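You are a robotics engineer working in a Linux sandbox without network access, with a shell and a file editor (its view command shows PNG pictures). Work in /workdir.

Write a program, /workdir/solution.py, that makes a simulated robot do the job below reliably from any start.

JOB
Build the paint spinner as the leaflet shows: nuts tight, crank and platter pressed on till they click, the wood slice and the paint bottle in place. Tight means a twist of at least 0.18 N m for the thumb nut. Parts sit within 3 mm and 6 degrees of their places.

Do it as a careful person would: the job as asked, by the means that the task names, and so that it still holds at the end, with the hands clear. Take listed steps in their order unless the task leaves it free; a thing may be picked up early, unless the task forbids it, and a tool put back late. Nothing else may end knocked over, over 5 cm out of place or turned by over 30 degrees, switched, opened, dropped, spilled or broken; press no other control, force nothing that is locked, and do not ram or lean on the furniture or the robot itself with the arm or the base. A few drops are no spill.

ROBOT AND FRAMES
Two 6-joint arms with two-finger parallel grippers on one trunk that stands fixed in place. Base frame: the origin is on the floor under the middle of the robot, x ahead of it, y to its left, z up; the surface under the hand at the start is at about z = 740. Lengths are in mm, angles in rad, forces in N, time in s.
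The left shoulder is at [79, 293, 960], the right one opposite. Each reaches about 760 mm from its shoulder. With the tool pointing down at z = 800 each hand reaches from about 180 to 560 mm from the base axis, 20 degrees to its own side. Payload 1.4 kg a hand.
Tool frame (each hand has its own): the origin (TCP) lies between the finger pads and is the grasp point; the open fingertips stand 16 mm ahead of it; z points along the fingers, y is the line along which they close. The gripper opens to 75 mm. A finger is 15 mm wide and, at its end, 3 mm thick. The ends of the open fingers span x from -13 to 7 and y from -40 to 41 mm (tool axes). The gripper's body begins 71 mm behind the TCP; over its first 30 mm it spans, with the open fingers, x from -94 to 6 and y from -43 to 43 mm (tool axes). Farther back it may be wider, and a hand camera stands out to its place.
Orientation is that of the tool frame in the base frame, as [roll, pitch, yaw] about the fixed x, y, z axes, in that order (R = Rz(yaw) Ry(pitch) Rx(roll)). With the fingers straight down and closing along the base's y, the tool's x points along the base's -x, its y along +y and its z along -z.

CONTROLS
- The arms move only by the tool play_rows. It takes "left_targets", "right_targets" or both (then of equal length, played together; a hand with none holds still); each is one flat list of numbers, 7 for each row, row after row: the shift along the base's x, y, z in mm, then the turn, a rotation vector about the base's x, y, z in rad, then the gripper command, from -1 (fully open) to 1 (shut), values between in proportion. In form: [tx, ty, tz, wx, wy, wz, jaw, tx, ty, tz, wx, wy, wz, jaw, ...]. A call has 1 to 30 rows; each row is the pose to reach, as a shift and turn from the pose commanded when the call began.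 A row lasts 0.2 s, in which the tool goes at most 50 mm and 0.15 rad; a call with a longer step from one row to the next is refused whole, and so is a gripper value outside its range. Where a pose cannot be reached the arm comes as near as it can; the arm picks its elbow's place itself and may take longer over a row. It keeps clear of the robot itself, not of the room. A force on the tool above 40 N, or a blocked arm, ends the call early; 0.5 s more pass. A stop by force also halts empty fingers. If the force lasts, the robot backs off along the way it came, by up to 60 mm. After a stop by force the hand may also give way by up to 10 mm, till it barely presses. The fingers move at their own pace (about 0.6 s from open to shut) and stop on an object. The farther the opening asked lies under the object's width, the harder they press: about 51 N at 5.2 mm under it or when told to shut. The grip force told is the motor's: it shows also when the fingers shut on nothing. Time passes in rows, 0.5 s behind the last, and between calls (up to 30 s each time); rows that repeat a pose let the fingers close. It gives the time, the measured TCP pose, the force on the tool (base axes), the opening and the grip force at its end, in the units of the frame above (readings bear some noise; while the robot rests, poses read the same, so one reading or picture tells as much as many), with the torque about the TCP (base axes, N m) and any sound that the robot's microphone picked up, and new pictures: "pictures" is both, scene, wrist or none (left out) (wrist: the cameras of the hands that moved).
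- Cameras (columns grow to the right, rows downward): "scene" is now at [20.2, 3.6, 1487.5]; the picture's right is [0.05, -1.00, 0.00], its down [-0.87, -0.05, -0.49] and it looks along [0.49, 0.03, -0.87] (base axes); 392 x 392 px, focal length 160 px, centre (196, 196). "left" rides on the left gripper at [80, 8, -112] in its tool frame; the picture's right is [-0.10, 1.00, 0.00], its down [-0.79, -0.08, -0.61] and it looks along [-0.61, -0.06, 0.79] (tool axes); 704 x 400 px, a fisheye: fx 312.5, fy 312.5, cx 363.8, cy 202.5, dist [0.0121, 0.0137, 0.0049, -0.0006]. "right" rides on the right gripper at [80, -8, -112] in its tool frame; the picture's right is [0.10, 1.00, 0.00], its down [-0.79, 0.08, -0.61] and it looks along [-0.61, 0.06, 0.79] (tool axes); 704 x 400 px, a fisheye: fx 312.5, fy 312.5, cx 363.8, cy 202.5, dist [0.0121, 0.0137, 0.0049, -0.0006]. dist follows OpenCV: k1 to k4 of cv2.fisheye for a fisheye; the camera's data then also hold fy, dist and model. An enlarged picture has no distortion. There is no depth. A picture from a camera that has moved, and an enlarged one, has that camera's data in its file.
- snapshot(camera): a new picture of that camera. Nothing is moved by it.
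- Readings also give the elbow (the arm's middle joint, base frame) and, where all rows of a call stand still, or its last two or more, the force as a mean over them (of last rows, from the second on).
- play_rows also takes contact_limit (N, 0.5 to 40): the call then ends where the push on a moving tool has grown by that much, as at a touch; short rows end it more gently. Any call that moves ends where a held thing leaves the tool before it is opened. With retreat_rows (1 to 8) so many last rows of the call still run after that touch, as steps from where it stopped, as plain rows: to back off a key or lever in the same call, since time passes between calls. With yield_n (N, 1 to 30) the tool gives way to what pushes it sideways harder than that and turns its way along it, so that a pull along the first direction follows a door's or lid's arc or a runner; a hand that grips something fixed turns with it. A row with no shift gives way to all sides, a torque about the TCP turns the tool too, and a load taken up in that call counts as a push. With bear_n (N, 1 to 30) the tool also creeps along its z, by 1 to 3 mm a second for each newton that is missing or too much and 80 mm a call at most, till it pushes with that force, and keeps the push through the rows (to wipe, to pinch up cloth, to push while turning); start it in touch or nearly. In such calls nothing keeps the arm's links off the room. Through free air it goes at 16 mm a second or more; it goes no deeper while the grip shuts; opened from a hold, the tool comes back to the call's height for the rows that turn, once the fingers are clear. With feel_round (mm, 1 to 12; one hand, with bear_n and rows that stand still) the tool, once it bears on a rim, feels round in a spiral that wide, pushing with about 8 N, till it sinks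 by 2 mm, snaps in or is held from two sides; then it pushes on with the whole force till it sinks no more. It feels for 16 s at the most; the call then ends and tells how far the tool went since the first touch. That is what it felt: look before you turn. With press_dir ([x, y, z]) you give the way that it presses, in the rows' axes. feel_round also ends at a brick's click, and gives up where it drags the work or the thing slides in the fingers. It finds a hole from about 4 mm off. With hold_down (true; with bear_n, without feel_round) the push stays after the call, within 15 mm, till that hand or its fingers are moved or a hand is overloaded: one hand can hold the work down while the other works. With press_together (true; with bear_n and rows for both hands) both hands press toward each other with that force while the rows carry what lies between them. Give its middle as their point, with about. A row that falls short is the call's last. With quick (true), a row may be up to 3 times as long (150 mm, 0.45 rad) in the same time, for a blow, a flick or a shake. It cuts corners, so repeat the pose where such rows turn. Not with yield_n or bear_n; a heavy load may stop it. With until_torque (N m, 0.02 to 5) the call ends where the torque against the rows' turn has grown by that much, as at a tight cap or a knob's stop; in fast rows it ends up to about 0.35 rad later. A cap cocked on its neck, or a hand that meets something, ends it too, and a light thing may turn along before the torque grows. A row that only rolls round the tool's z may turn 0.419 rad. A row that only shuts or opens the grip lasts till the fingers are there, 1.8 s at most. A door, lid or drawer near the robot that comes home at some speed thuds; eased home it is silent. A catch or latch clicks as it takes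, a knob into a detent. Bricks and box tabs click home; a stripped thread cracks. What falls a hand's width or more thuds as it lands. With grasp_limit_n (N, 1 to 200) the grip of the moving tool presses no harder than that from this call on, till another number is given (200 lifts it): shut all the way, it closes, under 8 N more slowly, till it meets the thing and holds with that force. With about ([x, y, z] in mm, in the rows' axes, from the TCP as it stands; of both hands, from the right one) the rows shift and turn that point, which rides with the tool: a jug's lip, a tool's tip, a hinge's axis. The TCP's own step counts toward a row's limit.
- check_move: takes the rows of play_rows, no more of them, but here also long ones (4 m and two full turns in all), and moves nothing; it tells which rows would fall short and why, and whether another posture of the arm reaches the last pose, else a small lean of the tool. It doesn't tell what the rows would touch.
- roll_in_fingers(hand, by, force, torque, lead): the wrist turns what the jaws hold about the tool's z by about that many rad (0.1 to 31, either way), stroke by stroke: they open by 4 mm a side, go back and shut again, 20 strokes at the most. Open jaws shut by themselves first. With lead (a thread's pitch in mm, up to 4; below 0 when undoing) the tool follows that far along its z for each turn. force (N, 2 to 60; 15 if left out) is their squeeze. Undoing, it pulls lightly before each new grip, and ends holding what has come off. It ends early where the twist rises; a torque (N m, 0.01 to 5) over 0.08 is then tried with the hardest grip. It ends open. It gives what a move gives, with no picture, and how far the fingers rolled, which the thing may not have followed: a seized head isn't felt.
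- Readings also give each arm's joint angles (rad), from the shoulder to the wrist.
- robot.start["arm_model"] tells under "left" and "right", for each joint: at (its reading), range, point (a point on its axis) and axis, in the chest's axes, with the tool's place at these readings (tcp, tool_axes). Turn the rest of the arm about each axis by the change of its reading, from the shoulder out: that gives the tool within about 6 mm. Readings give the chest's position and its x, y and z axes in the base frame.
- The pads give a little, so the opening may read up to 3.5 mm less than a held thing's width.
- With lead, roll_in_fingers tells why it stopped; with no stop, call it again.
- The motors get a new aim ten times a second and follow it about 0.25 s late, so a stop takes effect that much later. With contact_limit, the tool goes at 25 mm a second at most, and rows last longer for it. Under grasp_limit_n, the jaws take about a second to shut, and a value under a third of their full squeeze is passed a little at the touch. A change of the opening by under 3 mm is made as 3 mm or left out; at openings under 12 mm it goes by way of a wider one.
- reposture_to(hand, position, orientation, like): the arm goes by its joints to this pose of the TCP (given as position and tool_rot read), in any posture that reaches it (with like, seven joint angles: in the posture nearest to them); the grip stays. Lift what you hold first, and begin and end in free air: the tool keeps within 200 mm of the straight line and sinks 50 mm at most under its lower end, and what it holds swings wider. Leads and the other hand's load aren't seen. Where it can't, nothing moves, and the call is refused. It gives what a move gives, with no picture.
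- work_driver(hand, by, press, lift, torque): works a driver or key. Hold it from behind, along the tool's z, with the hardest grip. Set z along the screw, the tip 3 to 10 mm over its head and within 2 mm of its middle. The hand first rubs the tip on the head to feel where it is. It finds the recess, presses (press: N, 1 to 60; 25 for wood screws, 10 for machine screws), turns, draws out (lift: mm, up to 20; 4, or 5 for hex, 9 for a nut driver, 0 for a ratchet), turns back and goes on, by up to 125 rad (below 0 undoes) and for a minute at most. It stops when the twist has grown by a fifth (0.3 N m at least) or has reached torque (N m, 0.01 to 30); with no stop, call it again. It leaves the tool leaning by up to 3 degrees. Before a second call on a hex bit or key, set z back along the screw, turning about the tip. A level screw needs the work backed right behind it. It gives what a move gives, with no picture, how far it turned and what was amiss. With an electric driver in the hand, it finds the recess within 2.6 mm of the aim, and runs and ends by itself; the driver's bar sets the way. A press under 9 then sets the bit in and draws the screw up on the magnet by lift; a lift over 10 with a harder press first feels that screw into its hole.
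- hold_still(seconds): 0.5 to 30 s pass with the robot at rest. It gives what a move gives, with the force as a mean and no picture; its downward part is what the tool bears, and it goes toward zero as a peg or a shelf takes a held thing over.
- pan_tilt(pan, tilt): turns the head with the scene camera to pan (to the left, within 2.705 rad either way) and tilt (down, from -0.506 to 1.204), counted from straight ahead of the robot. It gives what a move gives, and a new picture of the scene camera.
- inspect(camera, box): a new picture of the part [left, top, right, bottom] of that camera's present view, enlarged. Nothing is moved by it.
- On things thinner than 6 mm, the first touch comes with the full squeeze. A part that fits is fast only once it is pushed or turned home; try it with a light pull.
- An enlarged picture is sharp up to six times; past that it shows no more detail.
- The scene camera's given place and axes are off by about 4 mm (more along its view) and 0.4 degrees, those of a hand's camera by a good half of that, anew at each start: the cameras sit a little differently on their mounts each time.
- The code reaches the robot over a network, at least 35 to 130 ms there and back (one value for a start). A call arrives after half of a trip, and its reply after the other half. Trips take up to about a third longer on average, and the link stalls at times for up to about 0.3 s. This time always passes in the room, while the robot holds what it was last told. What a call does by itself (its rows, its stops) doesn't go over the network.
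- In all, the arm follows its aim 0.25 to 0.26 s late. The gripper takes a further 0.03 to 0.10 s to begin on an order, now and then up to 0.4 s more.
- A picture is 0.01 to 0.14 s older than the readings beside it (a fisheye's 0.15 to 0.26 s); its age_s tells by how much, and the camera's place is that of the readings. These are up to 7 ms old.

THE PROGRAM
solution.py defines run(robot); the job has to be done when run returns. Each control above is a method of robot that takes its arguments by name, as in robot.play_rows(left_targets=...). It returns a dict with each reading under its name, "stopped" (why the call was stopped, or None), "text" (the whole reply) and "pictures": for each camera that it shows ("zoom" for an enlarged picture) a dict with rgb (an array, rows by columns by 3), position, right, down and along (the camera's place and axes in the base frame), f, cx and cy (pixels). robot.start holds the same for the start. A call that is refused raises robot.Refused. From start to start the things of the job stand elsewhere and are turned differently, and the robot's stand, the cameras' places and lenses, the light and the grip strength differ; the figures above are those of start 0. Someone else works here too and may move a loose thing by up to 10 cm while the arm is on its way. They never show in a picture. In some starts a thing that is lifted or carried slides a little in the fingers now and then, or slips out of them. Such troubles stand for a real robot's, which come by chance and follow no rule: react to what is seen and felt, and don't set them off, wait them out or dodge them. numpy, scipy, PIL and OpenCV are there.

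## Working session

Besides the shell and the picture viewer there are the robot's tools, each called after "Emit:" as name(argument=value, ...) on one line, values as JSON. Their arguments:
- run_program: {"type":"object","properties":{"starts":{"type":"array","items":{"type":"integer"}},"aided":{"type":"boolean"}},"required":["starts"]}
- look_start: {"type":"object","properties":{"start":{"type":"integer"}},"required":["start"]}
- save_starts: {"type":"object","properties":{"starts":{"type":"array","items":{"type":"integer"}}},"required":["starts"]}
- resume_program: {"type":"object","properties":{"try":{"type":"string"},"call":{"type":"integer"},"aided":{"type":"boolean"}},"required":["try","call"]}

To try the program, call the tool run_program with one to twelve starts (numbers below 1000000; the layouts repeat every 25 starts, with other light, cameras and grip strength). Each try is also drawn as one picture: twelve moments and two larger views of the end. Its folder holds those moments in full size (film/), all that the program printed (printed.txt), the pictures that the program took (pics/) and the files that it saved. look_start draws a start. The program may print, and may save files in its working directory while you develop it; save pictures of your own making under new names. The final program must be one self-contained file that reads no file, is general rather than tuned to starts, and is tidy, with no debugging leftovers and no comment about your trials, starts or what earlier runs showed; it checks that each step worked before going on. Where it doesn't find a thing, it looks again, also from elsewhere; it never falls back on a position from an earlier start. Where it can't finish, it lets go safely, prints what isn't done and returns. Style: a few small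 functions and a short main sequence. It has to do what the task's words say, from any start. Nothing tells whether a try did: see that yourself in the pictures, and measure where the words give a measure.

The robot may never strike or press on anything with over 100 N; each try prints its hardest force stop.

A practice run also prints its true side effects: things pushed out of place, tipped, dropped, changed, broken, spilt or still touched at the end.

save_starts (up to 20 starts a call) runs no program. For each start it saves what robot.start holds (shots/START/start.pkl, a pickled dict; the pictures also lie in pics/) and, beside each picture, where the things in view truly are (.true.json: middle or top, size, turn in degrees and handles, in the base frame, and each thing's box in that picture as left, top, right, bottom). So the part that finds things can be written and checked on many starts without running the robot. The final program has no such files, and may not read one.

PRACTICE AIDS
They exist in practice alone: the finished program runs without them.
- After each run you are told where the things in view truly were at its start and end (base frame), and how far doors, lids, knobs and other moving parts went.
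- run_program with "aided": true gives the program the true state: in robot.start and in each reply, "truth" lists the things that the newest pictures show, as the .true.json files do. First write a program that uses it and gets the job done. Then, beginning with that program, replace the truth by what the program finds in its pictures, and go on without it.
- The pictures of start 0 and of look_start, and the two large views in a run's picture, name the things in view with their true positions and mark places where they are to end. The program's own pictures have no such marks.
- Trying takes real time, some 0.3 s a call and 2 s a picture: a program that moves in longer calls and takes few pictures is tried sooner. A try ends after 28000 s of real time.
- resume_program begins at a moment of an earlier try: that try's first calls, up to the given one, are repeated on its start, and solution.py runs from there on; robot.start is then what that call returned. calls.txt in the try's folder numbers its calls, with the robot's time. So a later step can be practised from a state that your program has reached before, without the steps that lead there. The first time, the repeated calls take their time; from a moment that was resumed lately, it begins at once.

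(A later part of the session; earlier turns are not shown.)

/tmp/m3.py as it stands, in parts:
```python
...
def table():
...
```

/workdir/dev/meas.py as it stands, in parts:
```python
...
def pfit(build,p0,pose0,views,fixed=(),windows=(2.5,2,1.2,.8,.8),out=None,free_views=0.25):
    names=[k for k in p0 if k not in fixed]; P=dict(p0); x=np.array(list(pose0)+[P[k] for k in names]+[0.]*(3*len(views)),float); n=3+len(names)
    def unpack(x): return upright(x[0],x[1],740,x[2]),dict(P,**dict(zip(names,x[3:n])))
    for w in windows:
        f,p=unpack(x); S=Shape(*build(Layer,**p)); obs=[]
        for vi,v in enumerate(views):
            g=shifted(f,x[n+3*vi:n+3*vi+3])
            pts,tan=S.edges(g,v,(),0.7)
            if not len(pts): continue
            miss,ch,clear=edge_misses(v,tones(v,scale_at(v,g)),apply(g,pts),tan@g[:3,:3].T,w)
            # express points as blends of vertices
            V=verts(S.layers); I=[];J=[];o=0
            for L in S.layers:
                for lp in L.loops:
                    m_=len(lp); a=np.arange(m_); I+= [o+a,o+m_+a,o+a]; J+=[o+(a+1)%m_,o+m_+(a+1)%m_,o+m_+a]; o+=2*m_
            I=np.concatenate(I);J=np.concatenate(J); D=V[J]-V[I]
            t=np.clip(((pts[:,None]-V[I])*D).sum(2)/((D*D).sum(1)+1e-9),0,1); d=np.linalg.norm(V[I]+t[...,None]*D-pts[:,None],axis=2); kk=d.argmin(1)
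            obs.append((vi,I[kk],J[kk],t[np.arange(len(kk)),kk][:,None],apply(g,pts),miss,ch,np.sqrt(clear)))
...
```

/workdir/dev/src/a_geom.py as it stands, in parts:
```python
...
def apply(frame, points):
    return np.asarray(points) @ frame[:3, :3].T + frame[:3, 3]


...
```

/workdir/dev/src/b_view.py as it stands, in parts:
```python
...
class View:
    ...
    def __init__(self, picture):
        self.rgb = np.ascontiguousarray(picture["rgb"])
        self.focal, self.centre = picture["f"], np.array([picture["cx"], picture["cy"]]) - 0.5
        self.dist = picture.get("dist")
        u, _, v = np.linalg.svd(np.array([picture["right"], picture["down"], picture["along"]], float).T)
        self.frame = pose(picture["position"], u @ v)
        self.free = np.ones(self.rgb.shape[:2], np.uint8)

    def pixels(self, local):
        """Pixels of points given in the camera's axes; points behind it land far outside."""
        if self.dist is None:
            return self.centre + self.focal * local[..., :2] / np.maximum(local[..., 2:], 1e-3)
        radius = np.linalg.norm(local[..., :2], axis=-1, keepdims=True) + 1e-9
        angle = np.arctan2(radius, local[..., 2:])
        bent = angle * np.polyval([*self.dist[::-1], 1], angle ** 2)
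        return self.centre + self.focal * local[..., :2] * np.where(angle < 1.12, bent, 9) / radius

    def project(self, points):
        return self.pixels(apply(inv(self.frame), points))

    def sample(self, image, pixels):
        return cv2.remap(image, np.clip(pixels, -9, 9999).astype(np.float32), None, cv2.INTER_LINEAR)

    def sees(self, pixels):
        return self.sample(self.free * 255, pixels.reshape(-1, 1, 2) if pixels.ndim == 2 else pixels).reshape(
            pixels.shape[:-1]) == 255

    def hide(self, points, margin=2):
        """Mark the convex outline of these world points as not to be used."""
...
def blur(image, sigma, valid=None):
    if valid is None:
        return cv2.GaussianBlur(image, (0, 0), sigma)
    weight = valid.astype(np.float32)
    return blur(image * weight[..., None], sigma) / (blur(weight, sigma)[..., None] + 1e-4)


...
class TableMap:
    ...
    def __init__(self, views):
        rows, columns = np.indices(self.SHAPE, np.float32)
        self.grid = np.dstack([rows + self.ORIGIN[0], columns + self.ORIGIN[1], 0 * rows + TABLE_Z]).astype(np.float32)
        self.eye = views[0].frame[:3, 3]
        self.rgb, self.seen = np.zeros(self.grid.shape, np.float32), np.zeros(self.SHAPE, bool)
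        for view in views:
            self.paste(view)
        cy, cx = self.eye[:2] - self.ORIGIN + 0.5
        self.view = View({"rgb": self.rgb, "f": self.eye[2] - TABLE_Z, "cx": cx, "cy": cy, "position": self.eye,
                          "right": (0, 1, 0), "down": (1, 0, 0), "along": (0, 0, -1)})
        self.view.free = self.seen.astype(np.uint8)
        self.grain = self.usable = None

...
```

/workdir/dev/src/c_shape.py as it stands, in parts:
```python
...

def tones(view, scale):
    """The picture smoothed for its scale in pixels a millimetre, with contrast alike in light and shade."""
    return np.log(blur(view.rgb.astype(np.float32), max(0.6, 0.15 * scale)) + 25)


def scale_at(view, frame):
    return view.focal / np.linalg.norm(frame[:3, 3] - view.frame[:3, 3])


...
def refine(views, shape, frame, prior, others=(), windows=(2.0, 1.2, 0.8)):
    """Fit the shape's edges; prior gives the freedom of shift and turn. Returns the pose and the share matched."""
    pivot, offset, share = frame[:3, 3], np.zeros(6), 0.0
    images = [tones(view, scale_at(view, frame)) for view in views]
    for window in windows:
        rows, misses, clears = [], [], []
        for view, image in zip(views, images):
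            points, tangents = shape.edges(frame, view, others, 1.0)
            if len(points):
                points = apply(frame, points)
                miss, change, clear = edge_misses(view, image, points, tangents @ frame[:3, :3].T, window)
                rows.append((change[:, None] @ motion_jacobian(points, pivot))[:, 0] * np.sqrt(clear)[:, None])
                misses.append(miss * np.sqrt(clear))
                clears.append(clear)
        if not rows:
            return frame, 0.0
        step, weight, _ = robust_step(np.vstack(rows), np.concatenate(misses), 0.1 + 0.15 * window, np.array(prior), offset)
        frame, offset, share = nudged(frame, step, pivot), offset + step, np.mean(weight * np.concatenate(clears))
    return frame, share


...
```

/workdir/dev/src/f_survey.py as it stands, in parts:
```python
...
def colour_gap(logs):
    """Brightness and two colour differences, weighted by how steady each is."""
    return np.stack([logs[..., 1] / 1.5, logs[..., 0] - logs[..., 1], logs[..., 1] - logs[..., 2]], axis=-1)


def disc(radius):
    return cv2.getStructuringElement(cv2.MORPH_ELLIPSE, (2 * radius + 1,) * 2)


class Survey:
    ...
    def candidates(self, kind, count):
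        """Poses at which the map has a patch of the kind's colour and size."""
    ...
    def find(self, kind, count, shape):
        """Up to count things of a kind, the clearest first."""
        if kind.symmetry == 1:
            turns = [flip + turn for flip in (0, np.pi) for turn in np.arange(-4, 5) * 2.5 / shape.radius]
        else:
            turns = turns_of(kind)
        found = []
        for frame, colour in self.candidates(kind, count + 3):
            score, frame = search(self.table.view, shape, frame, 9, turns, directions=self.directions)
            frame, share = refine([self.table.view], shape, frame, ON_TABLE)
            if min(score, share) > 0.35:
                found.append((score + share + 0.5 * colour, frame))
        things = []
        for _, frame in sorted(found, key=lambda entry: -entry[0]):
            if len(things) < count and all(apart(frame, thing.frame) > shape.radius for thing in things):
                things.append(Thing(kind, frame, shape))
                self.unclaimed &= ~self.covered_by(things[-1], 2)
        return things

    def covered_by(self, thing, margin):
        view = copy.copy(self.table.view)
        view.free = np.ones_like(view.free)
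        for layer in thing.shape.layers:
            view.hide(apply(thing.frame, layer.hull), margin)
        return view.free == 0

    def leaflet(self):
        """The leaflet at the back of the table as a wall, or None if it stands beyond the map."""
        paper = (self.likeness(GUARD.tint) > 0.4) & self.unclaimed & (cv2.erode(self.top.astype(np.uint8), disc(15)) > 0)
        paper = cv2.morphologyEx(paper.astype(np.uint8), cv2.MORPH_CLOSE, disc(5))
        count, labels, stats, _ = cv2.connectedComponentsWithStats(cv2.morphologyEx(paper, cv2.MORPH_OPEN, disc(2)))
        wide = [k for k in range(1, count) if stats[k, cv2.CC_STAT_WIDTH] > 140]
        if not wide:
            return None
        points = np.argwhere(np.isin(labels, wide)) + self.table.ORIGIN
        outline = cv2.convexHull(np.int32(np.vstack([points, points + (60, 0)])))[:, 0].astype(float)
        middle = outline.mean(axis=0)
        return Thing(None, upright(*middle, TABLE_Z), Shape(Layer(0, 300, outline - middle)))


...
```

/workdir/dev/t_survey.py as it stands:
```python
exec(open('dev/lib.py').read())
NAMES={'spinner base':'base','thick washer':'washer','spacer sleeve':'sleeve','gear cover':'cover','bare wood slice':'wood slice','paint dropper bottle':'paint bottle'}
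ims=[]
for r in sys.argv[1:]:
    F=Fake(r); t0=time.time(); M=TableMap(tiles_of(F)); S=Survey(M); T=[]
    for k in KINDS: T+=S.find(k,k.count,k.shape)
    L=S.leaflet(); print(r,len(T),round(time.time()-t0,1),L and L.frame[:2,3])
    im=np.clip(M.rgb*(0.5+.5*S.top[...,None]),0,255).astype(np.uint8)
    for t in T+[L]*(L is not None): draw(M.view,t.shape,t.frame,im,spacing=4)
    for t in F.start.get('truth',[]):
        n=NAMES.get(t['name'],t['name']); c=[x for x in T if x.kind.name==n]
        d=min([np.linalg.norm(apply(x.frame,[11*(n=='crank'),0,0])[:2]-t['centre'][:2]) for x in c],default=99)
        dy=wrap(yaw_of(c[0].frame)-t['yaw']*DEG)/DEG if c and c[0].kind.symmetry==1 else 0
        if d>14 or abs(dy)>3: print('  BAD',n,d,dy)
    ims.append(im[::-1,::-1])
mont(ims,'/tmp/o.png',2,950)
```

View /tmp/o.png

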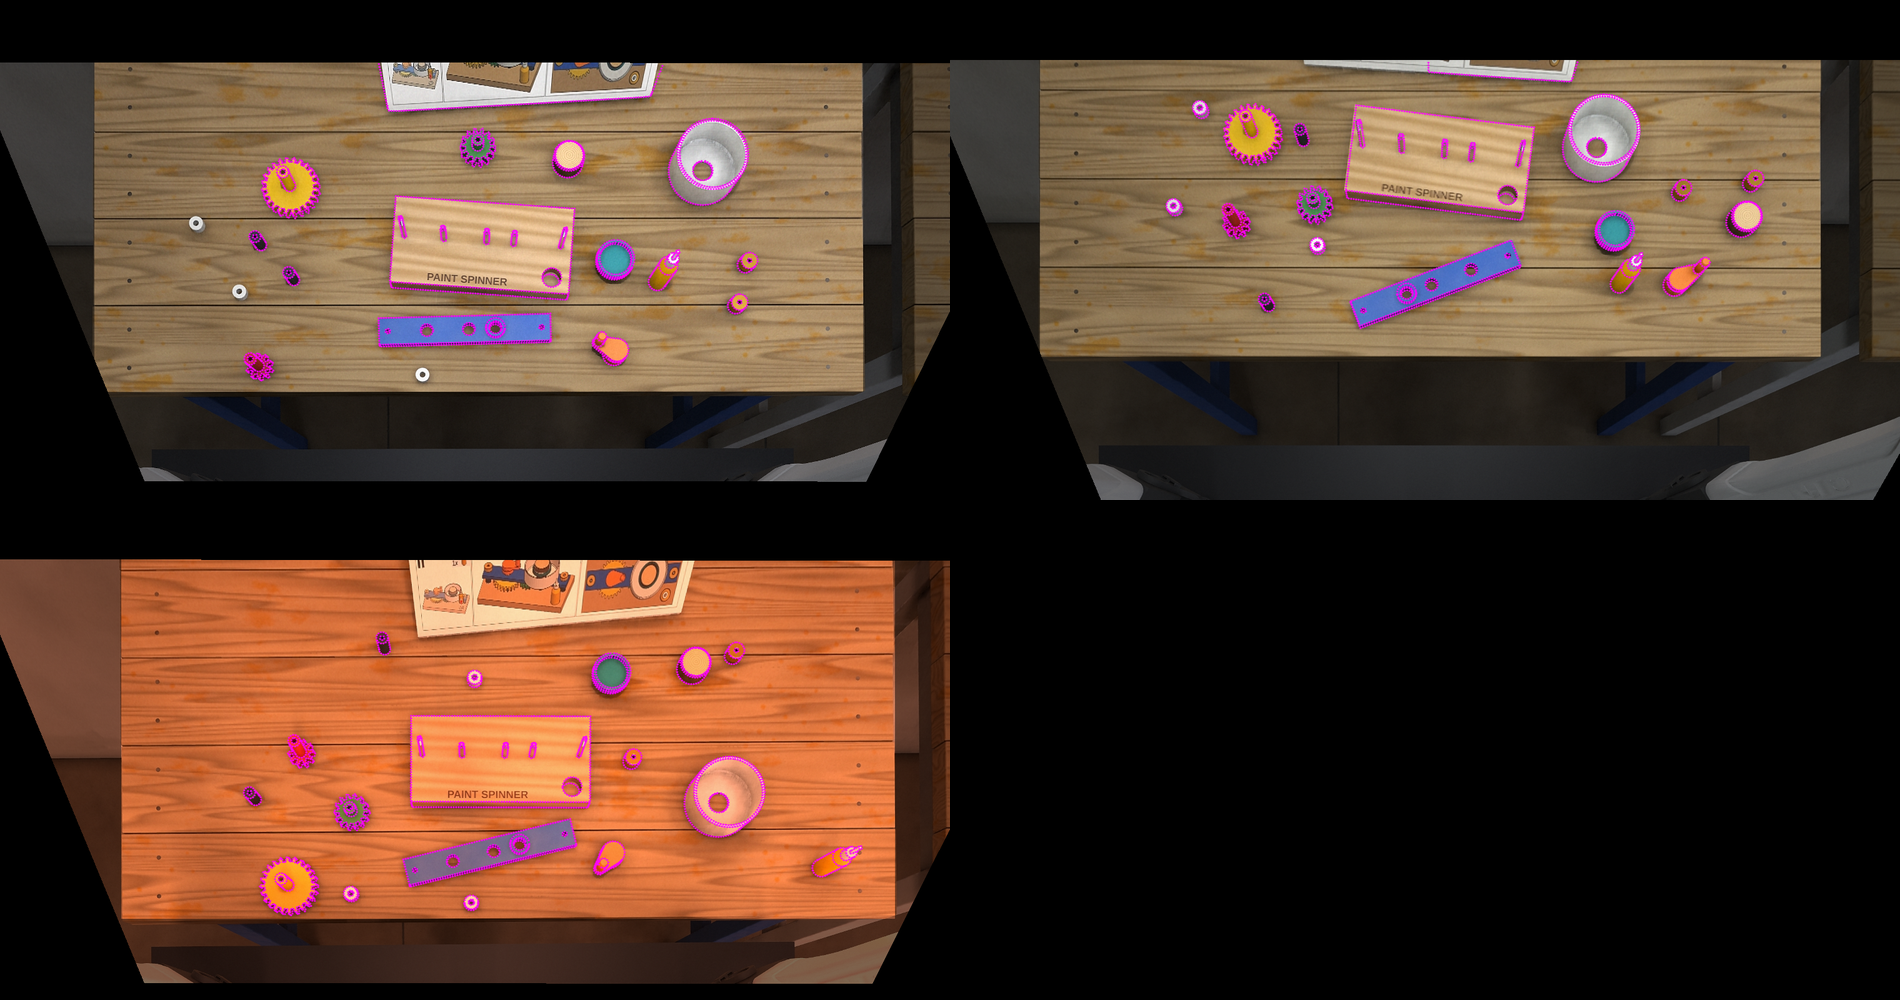

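```bash
cd /workdir; python - <<'E'
s=open('dev/src/b_view.py').read()
s=s.replace('''        self.free = np.ones(self.rgb.shape[:2], np.uint8)
''','''        self.free = np.ones(self.rgb.shape[:2], np.uint8)
        self.smoothed = {}

    def tones(self, scale):
        """The picture smoothed for its scale in pixels a millimetre, with contrast alike in light and shade."""
        sigma = max(0.6, round(0.15 * scale, 1))
        if sigma not in self.smoothed:
            self.smoothed[sigma] = np.log(blur(self.rgb.astype(np.float32), sigma) + 25)
        return self.smoothed[sigma]

    def without(self, things, margin):
        """The same view with these things masked out."""
        view = copy.copy(self)
        view.free = self.free.copy()
        for thing in things:
            for layer in thing.shape.layers:
                view.hide(apply(thing.frame, layer.hull), margin)
        return view
''')
s=s.replace('''        return self.sample(self.free * 255, pixels.reshape(-1, 1, 2) if pixels.ndim == 2 else pixels).reshape(
            pixels.shape[:-1]) == 255''','''        return self.sample(self.free, np.atleast_3d(pixels.T).T).reshape(pixels.shape[:-1]) == 255''').replace("self.free = np.ones(self.rgb.shape[:2], np.uint8)","self.free = np.full(self.rgb.shape[:2], 255, np.uint8)").replace("self.seen.astype(np.uint8)","self.seen * np.uint8(255)")
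open('dev/src/b_view.py','w').write(s)
s=open('dev/src/c_shape.py').read()
a=s.index('def tones('); b=s.index('def scale_at')
s=s[:a]+s[b:]
s=s.replace("tones(view, scale)","view.tones(scale)").replace("    images = [tones(view, scale_at(view, frame)) for view in views]\n","    images = [view.tones(scale_at(view, frame)) for view in views]\n")
open('dev/src/c_shape.py','w').write(s)
s=open('dev/src/f_survey.py').read()
s=s.replace("self.candidates(kind, count + 3)","self.candidates(kind, count + (3 if shape.radius > 20 else 15))")
s=s.replace("self.unclaimed &= ~self.covered_by(things[-1], 2)","self.unclaimed &= self.table.view.without(things, 2).free > 0")
a=s.index('    def covered_by'); b=s.index('    def leaflet')
s=s[:a]+s[b:]
a=s.index('        paper = (self.like'); b=s.index('        count, labels')
s=s[:a]+'''        light, _, yellow = np.moveaxis(colour_gap(self.logs - self.wood), -1, 0)
        paper = (light > 0.05) & (yellow < -0.17) & self.unclaimed & (cv2.erode(np.uint8(self.top), disc(15)) > 0)
        paper = cv2.morphologyEx(np.uint8(paper), cv2.MORPH_CLOSE, disc(5))
'''+s[b:]
open('dev/src/f_survey.py','w').write(s)
E
sed -i 's/tones(v,scale_at(v,g))/v.tones(scale_at(v,g))/' dev/meas.py; python dev/t_survey.py runs/008_start4 runs/009_start3 runs/009_start16
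```

```text
runs/008_start4 17 17.7 [772.88 -73.35]
runs/009_start3 17 18.1 [ 796.57 -145.29]
runs/009_start16 17 15.1 [ 749.91 -130.41]
```

```bash
cd /workdir; python -m cProfile -s tottime dev/t_survey.py runs/009_start3 | head -22; python -c "import cv2,numpy;print(cv2.__version__,numpy.__version__,cv2.getNumThreads())"
```

```text
runs/009_start3 17 15.0 [ 796.57 -145.29]
         1986405 function calls (1968828 primitive calls) in 16.343 seconds

   Ordered by: internal time

   ncalls  tottime  percall  cumtime  percall filename:lineno(function)
      226    2.253    0.010    2.253    0.010 {filter2D}
     2996    1.394    0.000    1.394    0.000 b_view.py:33(pixels)
     1910    1.377    0.001    1.805    0.001 c_shape.py:37(distance)
    68877    1.347    0.000    1.347    0.000 {method 'reduce' of 'numpy.ufunc' objects}
     4899    1.144    0.000    1.145    0.000 a_geom.py:42(apply)
       13    0.663    0.051    1.617    0.124 f_survey.py:42(likeness)
     4203    0.630    0.000    0.650    0.000 _methods.py:98(_clip)
       89    0.620    0.007    5.509    0.062 c_shape.py:101(search)
     2025    0.570    0.000    0.570    0.000 {remap}
     1910    0.431    0.000    1.618    0.001 c_shape.py:42(edges)
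      297    0.375    0.001    0.376    0.001 shape_base.py:380(stack)
       30    0.349    0.012    0.719    0.024 f_survey.py:5(colour_gap)
       10    0.331    0.033    1.712    0.171 b_view.py:125(paste)
      611    0.325    0.001    4.062    0.007 c_shape.py:72(edges)
    11365    0.254    0.000    0.347    0.000 _index_tricks_impl.py:344(__getitem__)
     4879    0.249    0.000    0.249    0.000 {method 'astype' of 'numpy.ndarray' objects}
4.12.0 2.3.5 2
```

```bash
cd /workdir; ls; ls dev dev/src runs; wc -l dev/src/*.py dev/*.py; cat dev/src/a_geom.py
```

```text
dev
pics
runs
shots
solution.py
start0
dev:
an1.py
an2.py
an3.py
devlog.py
exp2.py
expbase.py
kin0.py
lib.py
meas.py
mont.py
replay.py
src
t_survey.py

dev/src:
a_geom.py
b_view.py
c_shape.py
d_parts.py
e_arm.py
f_survey.py

runs:
002_start1
003_start1
005_start4
006_start29
006_start4
007_start4
008_start4
009_start16
009_start3
  102 dev/src/a_geom.py
  206 dev/src/b_view.py
  162 dev/src/c_shape.py
  120 dev/src/d_parts.py
  120 dev/src/e_arm.py
  105 dev/src/f_survey.py
   11 dev/an1.py
   74 dev/an2.py
   33 dev/an3.py
   44 dev/devlog.py
   45 dev/exp2.py
   36 dev/expbase.py
   18 dev/kin0.py
   29 dev/lib.py
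   57 dev/meas.py
   14 dev/mont.py
   23 dev/replay.py
   16 dev/t_survey.py
 1215 total
import copy
import itertools
from dataclasses import dataclass

import cv2
import numpy as np
from scipy.spatial.transform import Rotation

TABLE_Z = 740.0
DEG = np.pi / 180
UP = np.array([0.0, 0.0, 1.0])


# ---------------------------------------------------------------- poses (4 x 4 matrices, mm)

def rot(vector):
    return Rotation.from_rotvec(vector).as_matrix()


def rotvec(matrix):
    return Rotation.from_matrix(matrix).as_rotvec()


def pose(position=(0, 0, 0), rotation=np.eye(3)):
    out = np.eye(4)
    out[:3, :3], out[:3, 3] = rotation, position
    return out


def upright(x, y, z, yaw=0.0):
    return pose((x, y, z), rot(UP * yaw))


def yaw_of(frame):
    return np.arctan2(frame[1, 0], frame[0, 0])


def inv(frame):
    return pose(-frame[:3, :3].T @ frame[:3, 3], frame[:3, :3].T)


def apply(frame, points):
    return np.asarray(points) @ frame[:3, :3].T + frame[:3, 3]


def apart(a, b):
    """Level distance between two poses."""
    return np.linalg.norm(a[:2, 3] - b[:2, 3])


def lean_of(frame):
    return np.arccos(np.clip(frame[2, 2], -1, 1))


def shifted(frame, shift):
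    return pose(frame[:3, 3] + shift, frame[:3, :3])


def wrap(angle, period=2 * np.pi):
    return (angle + period / 2) % period - period / 2


def unit(vectors):
    return vectors / (np.linalg.norm(vectors, axis=-1, keepdims=True) + 1e-9)


# ---------------------------------------------------------------- kinematics

SHOULDER = {"left": np.array([60.0, 300.0, 960.0]), "right": np.array([60.0, -300.0, 960.0])}
SHOULDER_OFFSET, UPPER_ARM, FOREARM, WRIST_LINK = 20.0, 264.0, 252.2, 74.0
WRIST_IN_TOOL = np.array([-44.0, 0.0, -166.3])
TOOL_DOWN = np.diag([-1.0, 1.0, -1.0])


def tool_rotation(heading, tilt):
    """Fingers down, closing level and across the heading, tips leaning ahead by tilt."""
    return rot(UP * heading) @ rot([0, -tilt, 0]) @ TOOL_DOWN


def inverse_kinematics(side, tool):
    """Swing, shoulder, elbow bend, wrist pitch, wrist side and roll for tool poses, and the arm's stretch."""
    x, y, z = (tool[..., :3, :3] @ WRIST_IN_TOOL + tool[..., :3, 3] - SHOULDER[side]).T
    swing = np.arctan2(y, x)
    hand = rot(-np.multiply.outer(swing, UP)) @ tool[..., :3, :3] @ TOOL_DOWN
    lean, aside = np.arctan2(-hand[..., 0, 2], hand[..., 2, 2]), np.arcsin(np.clip(-hand[..., 1, 2], -1, 1))
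    roll = np.arctan2(hand[..., 1, 0], hand[..., 1, 1])
    out = np.hypot(x, y) - SHOULDER_OFFSET - WRIST_LINK * np.sin(lean)
    up = z + WRIST_LINK * np.cos(lean)
    stretch = np.hypot(out, up)
    bend = np.arccos(np.clip((stretch ** 2 - UPPER_ARM ** 2 - FOREARM ** 2) / (2 * UPPER_ARM * FOREARM), -1, 1))
    shoulder = np.arctan2(out, up) - np.arctan2(FOREARM * np.sin(bend), UPPER_ARM + FOREARM * np.cos(bend))
    return np.array([swing, shoulder, bend, np.pi - 0.240 - shoulder - bend - lean, aside, roll]), stretch


def forward_kinematics(side, joints):
    swing, shoulder, bend, pitch, aside, roll = joints
    lean = np.pi - 0.240 - shoulder - bend - pitch
    out = UPPER_ARM * np.sin(shoulder) + FOREARM * np.sin(shoulder + bend) + WRIST_LINK * np.sin(lean)
    up = UPPER_ARM * np.cos(shoulder) + FOREARM * np.cos(shoulder + bend) - WRIST_LINK * np.cos(lean)
    rotation = Rotation.from_euler("ZYX", [swing, -lean, aside]).as_matrix() @ rot(UP * roll) @ TOOL_DOWN
    wrist = SHOULDER[side] + rot(UP * swing) @ [out + SHOULDER_OFFSET, 0, up]
    return pose(wrist - rotation @ WRIST_IN_TOOL, rotation)
```

```bash
cd /workdir; cat dev/src/b_view.py dev/src/c_shape.py
```

```text
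# ---------------------------------------------------------------- pictures

class View:
    """A picture with its lens and the camera's pose in the world."""

    def __init__(self, picture):
        self.rgb = np.ascontiguousarray(picture["rgb"])
        self.focal, self.centre = picture["f"], np.array([picture["cx"], picture["cy"]]) - 0.5
        self.dist = picture.get("dist")
        u, _, v = np.linalg.svd(np.array([picture["right"], picture["down"], picture["along"]], float).T)
        self.frame = pose(picture["position"], u @ v)
        self.free = np.full(self.rgb.shape[:2], 255, np.uint8)
        self.smoothed = {}

    def tones(self, scale):
        """The picture smoothed for its scale in pixels a millimetre, with contrast alike in light and shade."""
        sigma = max(0.6, round(0.15 * scale, 1))
        if sigma not in self.smoothed:
            self.smoothed[sigma] = np.log(blur(self.rgb.astype(np.float32), sigma) + 25)
        return self.smoothed[sigma]

    def without(self, things, margin):
        """The same view with these things masked out."""
        view = copy.copy(self)
        view.free = self.free.copy()
        for thing in things:
            for layer in thing.shape.layers:
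                view.hide(apply(thing.frame, layer.hull), margin)
        return view

    def pixels(self, local):
        """Pixels of points given in the camera's axes; points behind it land far outside."""
        if self.dist is None:
            return self.centre + self.focal * local[..., :2] / np.maximum(local[..., 2:], 1e-3)
        radius = np.linalg.norm(local[..., :2], axis=-1, keepdims=True) + 1e-9
        angle = np.arctan2(radius, local[..., 2:])
        bent = angle * np.polyval([*self.dist[::-1], 1], angle ** 2)
        return self.centre + self.focal * local[..., :2] * np.where(angle < 1.12, bent, 9) / radius

    def project(self, points):
        return self.pixels(apply(inv(self.frame), points))

    def sample(self, image, pixels):
        return cv2.remap(image, np.clip(pixels, -9, 9999).astype(np.float32), None, cv2.INTER_LINEAR)

    def sees(self, pixels):
        return self.sample(self.free, np.atleast_3d(pixels.T).T).reshape(pixels.shape[:-1]) == 255

    def hide(self, points, margin=2):
        """Mark the convex outline of these world points as not to be used."""
        local = apply(inv(self.frame), points)
        pixels = self.pixels(local[local[:, 2] > 5])
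        pixels = pixels[np.abs(pixels).max(axis=1) < 2500]
        if len(pixels) > 2:
            hull = cv2.convexHull(np.round(pixels).astype(np.int32))
            cv2.fillConvexPoly(self.free, hull, 0)
            cv2.polylines(self.free, [hull], True, 0, 2 * margin)


def blur(image, sigma, valid=None):
    if valid is None:
        return cv2.GaussianBlur(image, (0, 0), sigma)
    weight = valid.astype(np.float32)
    return blur(image * weight[..., None], sigma) / (blur(weight, sigma)[..., None] + 1e-4)


def grain(rgb, valid):
    """Fine brightness and colour pattern of a surface, free of shading and exposure."""
    logs = np.log(rgb.astype(np.float32) + 10)
    logs = np.dstack([logs[..., 1], 2 * (logs[..., 0] - logs[..., 2])])
    return np.tanh((blur(logs, 0.9, valid) - blur(logs, 6, valid)) * 10) * valid[..., None]


def robust_step(jacobian, residual, scale, prior, offset):
    """Gauss-Newton step with Cauchy weights; prior holds the standard deviation of each unknown."""
    step = np.zeros(len(prior))
    for width in (4, 2, 1, 1, 1):
        miss = (residual - jacobian @ step).reshape(len(residual), -1)
        weight = 1 / (1 + (miss ** 2).sum(axis=1) / (width * scale) ** 2)
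        rows = (jacobian.T * np.sqrt(weight) / scale).T.reshape(-1, len(prior))
        wanted = (residual.T * np.sqrt(weight) / scale).T.ravel()
        normal = rows.T @ rows + np.diag(1 / prior ** 2)
        step = np.linalg.solve(normal, rows.T @ wanted - offset / prior ** 2)
    return step, weight, np.linalg.inv(normal)


def nudged(frame, step, pivot):
    """The frame after a small shift and a turn about the pivot."""
    return pose(pivot + step[:3], rot(step[3:])) @ pose(-pivot) @ frame


def motion_jacobian(points, pivot):
    """How points move with the six numbers that nudged() takes."""
    turn = np.cross(np.eye(3), (points - pivot)[:, None, :]).transpose(0, 2, 1)
    return np.concatenate([np.broadcast_to(np.eye(3), turn.shape), turn], axis=2)


def table_jacobian(places, eye):
    """How the table points that a camera sees move when it is nudged."""
    rays = places - eye
    level = np.broadcast_to(np.eye(2), (len(rays), 2, 2))
    return np.concatenate([level, -(rays[:, :2] / rays[:, 2:])[..., None]], axis=2) @ motion_jacobian(places, eye)


class TableMap:
    """The table top seen from straight above, one pixel a millimetre. Its wood grain tells where a hand camera is."""

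    ORIGIN, SHAPE, HALF = np.array([100, -760]), (800, 1520), 14

    def __init__(self, views):
        rows, columns = np.indices(self.SHAPE, np.float32)
        self.grid = np.dstack([rows + self.ORIGIN[0], columns + self.ORIGIN[1], 0 * rows + TABLE_Z]).astype(np.float32)
        self.eye = views[0].frame[:3, 3]
        self.rgb, self.seen = np.zeros(self.grid.shape, np.float32), np.zeros(self.SHAPE, bool)
        for view in views:
            self.paste(view)
        cy, cx = self.eye[:2] - self.ORIGIN + 0.5
        self.view = View({"rgb": self.rgb, "f": self.eye[2] - TABLE_Z, "cx": cx, "cy": cy, "position": self.eye,
                          "right": (0, 1, 0), "down": (1, 0, 0), "along": (0, 0, -1)})
        self.view.free = self.seen * np.uint8(255)
        self.grain = self.usable = None

    def paste(self, view):
        pixels = view.project(self.grid)
        rgb, inside = view.sample(view.rgb, pixels).astype(np.float32), view.sees(pixels)
        shared = inside & self.seen
        if shared.sum() > 200:
            rgb *= np.median((self.rgb[shared] + 1) / (rgb[shared] + 1), axis=0)
        new = inside & ~self.seen
        self.rgb[new], self.seen[new] = rgb[new], True

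    def cell(self, points):
        return np.clip(np.round(np.asarray(points)[..., :2] - self.ORIGIN).astype(int), 0, np.array(self.SHAPE) - 1)

    def learn_grain(self, bare):
        self.usable, self.grain = bare, grain(self.rgb, bare)

    def matches(self, view, reach):
        """Patches of the picture found again on the map: their places, shifts and how sharply these are fixed."""
        eye, half = view.frame[:3, 3], self.HALF
        span = min(420.0, 3.5 * (eye[2] - TABLE_Z))
        edge = half + reach
        low = np.maximum(self.cell(eye - span), edge)
        high = np.minimum(self.cell(eye + span), np.array(self.SHAPE) - edge - 1)
        area = np.s_[low[0]:high[0], low[1]:high[1]]
        grid = self.grid[area]
        pixels = view.project(grid)
        valid = view.sees(pixels) & (np.linalg.norm(grid[..., :2] - eye[:2], axis=2) < span)
        flat = grain(view.sample(blur(view.rgb, max(0.3, 0.4 * view.focal / (1.5 * (eye[2] - TABLE_Z)))), pixels), valid)
        whole = cv2.blur((valid & self.usable[area]).astype(np.float32), (2 * half + 1,) * 2, borderType=cv2.BORDER_CONSTANT)
        stride = max(8, int(np.sqrt((whole > 0.9).sum() / (150 if reach > 6 else 350))))
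        found = []
        for i, j in np.argwhere(whole[half:-half:stride, half:-half:stride] > 0.9) * stride + half:
            row, column = low + (i, j)
            score = cv2.matchTemplate(self.grain[row - edge:row + edge + 1, column - edge:column + edge + 1],
                                      flat[i - half:i + half + 1, j - half:j + half + 1], cv2.TM_CCORR_NORMED)
            a, b = np.unravel_index(score.argmax(), score.shape)
            if score[a, b] < 0.6 or min(a, b) == 0 or max(a, b) == 2 * reach:
                continue
            s = score[a - 1:a + 2, b - 1:b + 2].astype(float)
            cross = (s[0, 2] + s[2, 0] - s[0, 0] - s[2, 2]) / 4
            curve = np.array([[2 * s[1, 1] - s[0, 1] - s[2, 1], cross], [cross, 2 * s[1, 1] - s[1, 0] - s[1, 2]]])
            if np.linalg.eigvalsh(curve)[0] > 0.002:
                fine = np.linalg.solve(curve, [(s[2, 1] - s[0, 1]) / 2, (s[1, 2] - s[1, 0]) / 2]).clip(-1, 1)
                sharp = np.linalg.cholesky(curve / (1.02 - s[1, 1]) / 2).T
                found.append((grid[i, j], np.array([a, b]) - reach + fine, sharp))
        return [np.array(column, float) for column in zip(*found)]

    def locate(self, view, reach):
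        """Correct the view's pose; returns the covariance of the fix about the camera, or None."""
        start, offset = view.frame, np.zeros(6)
        prior = np.array([3, 3, 3, 0.02, 0.02, 0.02]) * reach / 6
        for window in [w for w in (30, 12, 5) if w <= reach] + [2]:
            found = self.matches(view, window)
            if not found or len(found[0]) < 12:
                break
            places, shifts, sharp = found
            if window > 5:
                _, agree = cv2.findHomography(places[:, :2], places[:, :2] + shifts, cv2.RANSAC, 2.0)
                if agree is None or agree.sum() < 12:
                    break
                places, shifts, sharp = (column[agree.ravel() > 0] for column in found)
            eye = view.frame[:3, 3]
            step, weight, spread = robust_step(sharp @ table_jacobian(places, eye), (sharp @ shifts[..., None])[..., 0],
                                               0.1 * window + 0.1, prior, offset)
            view.frame, offset = nudged(view.frame, step, eye), offset + step
            if window == 2 and (weight > 0.5).sum() >= 12:
                self.quality = (weight > 0.5).sum(), len(weight)
                return spread
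        view.frame = start
        return None

    def tilt_error(self, views):
        """The turn of the scene camera that makes the map agree with these located hand pictures."""
        rows, misses = [], []
        for k, view in enumerate(views):
            places, shifts, sharp = self.matches(view, 3)
            row = np.zeros((len(places), 2, 2 + 6 * len(views)))
            row[..., :2] = -table_jacobian(places, self.eye)[..., 3:5]
            row[..., 2 + 6 * k:8 + 6 * k] = table_jacobian(places, view.frame[:3, 3])
            rows.append(sharp @ row)
            misses.append((sharp @ shifts[..., None])[..., 0])
        prior = np.r_[0.01, 0.01, [10, 10, 10, 0.03, 0.03, 0.03] * len(views)]
        return robust_step(np.vstack(rows), np.vstack(misses), 0.3, prior, 0 * prior)[0][:2]


# ---------------------------------------------------------------- shapes, and fitting them to pictures

def circle(radius, x=0.0, y=0.0):
    turns = np.arange(48) * np.pi / 24
    return np.c_[x + radius * np.cos(turns), y + radius * np.sin(turns)]


def rectangle(length, width, x=0.0, y=0.0):
    return np.array([[1, -1], [1, 1], [-1, 1], [-1, -1]]) * [length / 2, width / 2] + [x, y]


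def cog(teeth, *flank):
    """A gear's outline from one tooth flank, given as (radius, half thickness) from root to tip."""
    tooth = [(r, -w) for r, w in flank] + list(flank[::-1])
    return np.vstack([tooth @ rot(-UP * 2 * np.pi * k / teeth)[:2, :2] for k in range(teeth)])


class Layer:
    """An anticlockwise outline, less its holes, that stands between two heights."""

    CELL, BORDER = 0.25, 20

    def __init__(self, low, high, outline, *holes):
        self.low, self.high, self.loops = low, high, [outline] + [hole[::-1] for hole in holes]
        self.hull = np.vstack([np.c_[outline, 0 * outline[:, 0] + z] for z in (low, high)])
        self.corner = outline.min(axis=0) - self.BORDER
        inside = np.zeros(np.int32((outline.max(axis=0) + self.BORDER - self.corner) / self.CELL) + 1, np.uint8)
        cv2.fillPoly(inside, [np.int32((loop - self.corner)[:, ::-1] / self.CELL * 8) for loop in self.loops], 1, shift=3)
        self.flat = self.CELL * (cv2.distanceTransform(1 - inside, cv2.DIST_L2, 5) - cv2.distanceTransform(inside, cv2.DIST_L2, 5))

    def moved(self, frame):
        loops = [loop @ frame[:2, :2].T + frame[:2, 3] for loop in self.loops]
        return Layer(self.low + frame[2, 3], self.high + frame[2, 3], loops[0], *(hole[::-1] for hole in loops[1:]))

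    def distance(self, points):
        cell = np.clip(np.int32((points[..., :2] - self.corner) / self.CELL + 0.5), 0, np.array(self.flat.shape) - 1)
        return np.maximum(self.flat[cell[..., 0], cell[..., 1]],
                          np.maximum(self.low - points[..., 2], points[..., 2] - self.high))

    def edges(self, eye, spacing):
        """Rows of point, tangent and outward direction along the rims and down the outline as seen from eye."""
        rows = []
        for loop in self.loops:
            sides = np.roll(loop, -1, axis=0) - loop
            ends = np.r_[0, np.cumsum(np.linalg.norm(sides, axis=1))]
            along = np.arange(spacing / 2, ends[-1], spacing)
            k = np.searchsorted(ends, along) - 1
            out = np.c_[unit(sides)[:, ::-1] * [1, -1], 0 * ends[1:]]
            points = loop[k] + unit(sides[k]) * (along - ends[k])[:, None]
            for z in (self.high, self.low):
                rows.append(np.c_[points, 0 * k + z, unit(sides[k]), 0 * k, out[k] + UP])
            facing = ((eye[:2] - loop) * out[:, :2]).sum(axis=1) > 0
            if loop is self.loops[0]:
                for k in np.flatnonzero(facing != np.roll(facing, 1)):
                    rows += [[[*loop[k], z, *UP, *unit(out[k] + out[k - 1])]]
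                             for z in np.arange(self.low + spacing / 2, self.high, spacing)]
        return np.vstack(rows)


class Shape:
    def __init__(self, *layers):
        self.layers = layers
        self.height = max(layer.high for layer in layers)
        self.hull = np.vstack([layer.hull for layer in layers])
        self.radius = np.linalg.norm(self.hull[:, :2], axis=1).max()

    def distance(self, points):
        return np.min([layer.distance(points) for layer in self.layers], axis=0)

    def edges(self, frame, view, others=(), spacing=1.5):
        """Points and tangents, in the shape's frame, of the edges that the view shows."""
        eye = apply(inv(frame), view.frame[:3, 3])
        rows = np.vstack([layer.edges(eye, spacing) for layer in self.layers])
        rows = rows[view.sees(view.project(apply(frame, rows[:, :3])))]
        lifted = rows[:, :3] + 0.4 * rows[:, 6:]
        rays = lifted[:, None] + unit(eye - lifted)[:, None] * np.cumsum(np.linspace(0.3, 5, 36))[:, None]
        hidden = self.distance(rays).min(axis=1) < 0
        for other in others:
            hidden |= other.shape.distance(apply(inv(other.frame) @ frame, rays)).min(axis=1) < 0
        return rows[~hidden, :3], rows[~hidden, 3:6]


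def edge_normals(view, points, tangents):
    pixels = view.project(points)
    return pixels, unit(view.project(points + 0.1 * tangents) - pixels)[:, ::-1] * [1, -1]


def scale_at(view, frame):
    return view.focal / np.linalg.norm(frame[:3, 3] - view.frame[:3, 3])


def edge_directions(view, scale):
    """For each pixel the doubled angle of the edge there, as a vector as long as the edge is clear (0 to 1)."""
    gx, gy = (cv2.Scharr(view.tones(scale), cv2.CV_32F, *axis) / 32 * max(1, 0.3 * scale) for axis in ((1, 0), (0, 1)))
    xx, yy, xy = (gx * gx).sum(axis=2), (gy * gy).sum(axis=2), (gx * gy).sum(axis=2)
    return blur(np.dstack([xx - yy, 2 * xy]) / (xx + yy + 0.05 ** 2)[..., None], max(0.5, 0.3 * scale))


def search(view, shape, frame, reach, turns=(0.0,), others=(), directions=None):
    """The best of the shape's level shifts and turns, and how well its edges match there."""
    if directions is None:
        directions = edge_directions(view, scale_at(view, frame))
    steps = np.arange(-reach, reach + 0.1, 1.0)
    shifts = np.array([(x, y, 0) for x in steps for y in steps])
    best = (-1.0, frame)
    for turn in turns:
        turned = frame @ upright(0, 0, 0, turn)
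        points, tangents = shape.edges(turned, view, others, max(1.5, shape.radius / 25))
        if len(points) < 10:
            continue
        points = apply(turned, points)
        nx, ny = edge_normals(view, points, tangents @ turned[:3, :3].T)[1].T
        found = view.sample(directions, view.project(points + shifts[:, None]))
        scores = (found * np.c_[nx * nx - ny * ny, 2 * nx * ny]).sum(axis=2).mean(axis=1)
        if scores.max() > best[0]:
            best = scores.max(), shifted(turned, shifts[scores.argmax()])
    return best


def edge_misses(view, image, points, tangents, window):
    """How far, in mm across each edge, the picture shows it from where it is expected; how the miss changes as
    the point moves; and how clear the edge is."""
    pixels, normals = edge_normals(view, points, tangents)
    change = np.stack([((view.project(points + 0.1 * axis) - pixels) * normals).sum(axis=1) * 10 for axis in np.eye(3)], 1)
    scale = np.linalg.norm(change, axis=1) + 1e-6
    across = np.arange(-16, 17) / 12 * window
    lines = pixels[:, None] + normals[:, None] * (scale[:, None] * across)[..., None]
    beside = (normals[:, ::-1] * [1, -1] * scale[:, None] * 0.4)[:, None]
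    profile = sum(view.sample(image, lines + k * beside) for k in (-1, 0, 1)) / 3
    slope = np.linalg.norm(profile[:, 2:] - profile[:, :-2], axis=2) / (window / 6 * np.minimum(scale, 3.3))[:, None]
    peaks = (slope[:, 1:-1] >= slope[:, 2:]) & (slope[:, 1:-1] > slope[:, :-2])
    k = (peaks * np.sqrt(slope[:, 1:-1]) * np.exp(-(across[2:-2] / window) ** 2)).argmax(axis=1)
    left, middle, right = (slope[np.arange(len(k)), k + n] for n in range(3))
    miss = across[k + 2] + window / 24 * np.clip((right - left) / (2 * middle - left - right + 1e-9), -1, 1)
    clear = middle ** 2 / (middle ** 2 + 0.03 ** 2) * peaks.any(axis=1) * view.sees(lines[np.arange(len(k)), k + 2])
    return miss, change / scale[:, None], clear


def refine(views, shape, frame, prior, others=(), windows=(2.0, 1.2, 0.8)):
    """Fit the shape's edges; prior gives the freedom of shift and turn. Returns the pose and the share matched."""
    pivot, offset, share = frame[:3, 3], np.zeros(6), 0.0
    images = [view.tones(scale_at(view, frame)) for view in views]
    for window in windows:
        rows, misses, clears = [], [], []
        for view, image in zip(views, images):
            points, tangents = shape.edges(frame, view, others, 1.0)
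            if len(points):
                points = apply(frame, points)
                miss, change, clear = edge_misses(view, image, points, tangents @ frame[:3, :3].T, window)
                rows.append((change[:, None] @ motion_jacobian(points, pivot))[:, 0] * np.sqrt(clear)[:, None])
                misses.append(miss * np.sqrt(clear))
                clears.append(clear)
        if not rows:
            return frame, 0.0
        step, weight, _ = robust_step(np.vstack(rows), np.concatenate(misses), 0.1 + 0.15 * window, np.array(prior), offset)
        frame, offset, share = nudged(frame, step, pivot), offset + step, np.mean(weight * np.concatenate(clears))
    return frame, share


ON_TABLE = (1.0, 1.0, 1e-4, 1e-6, 1e-6, 0.05)
```

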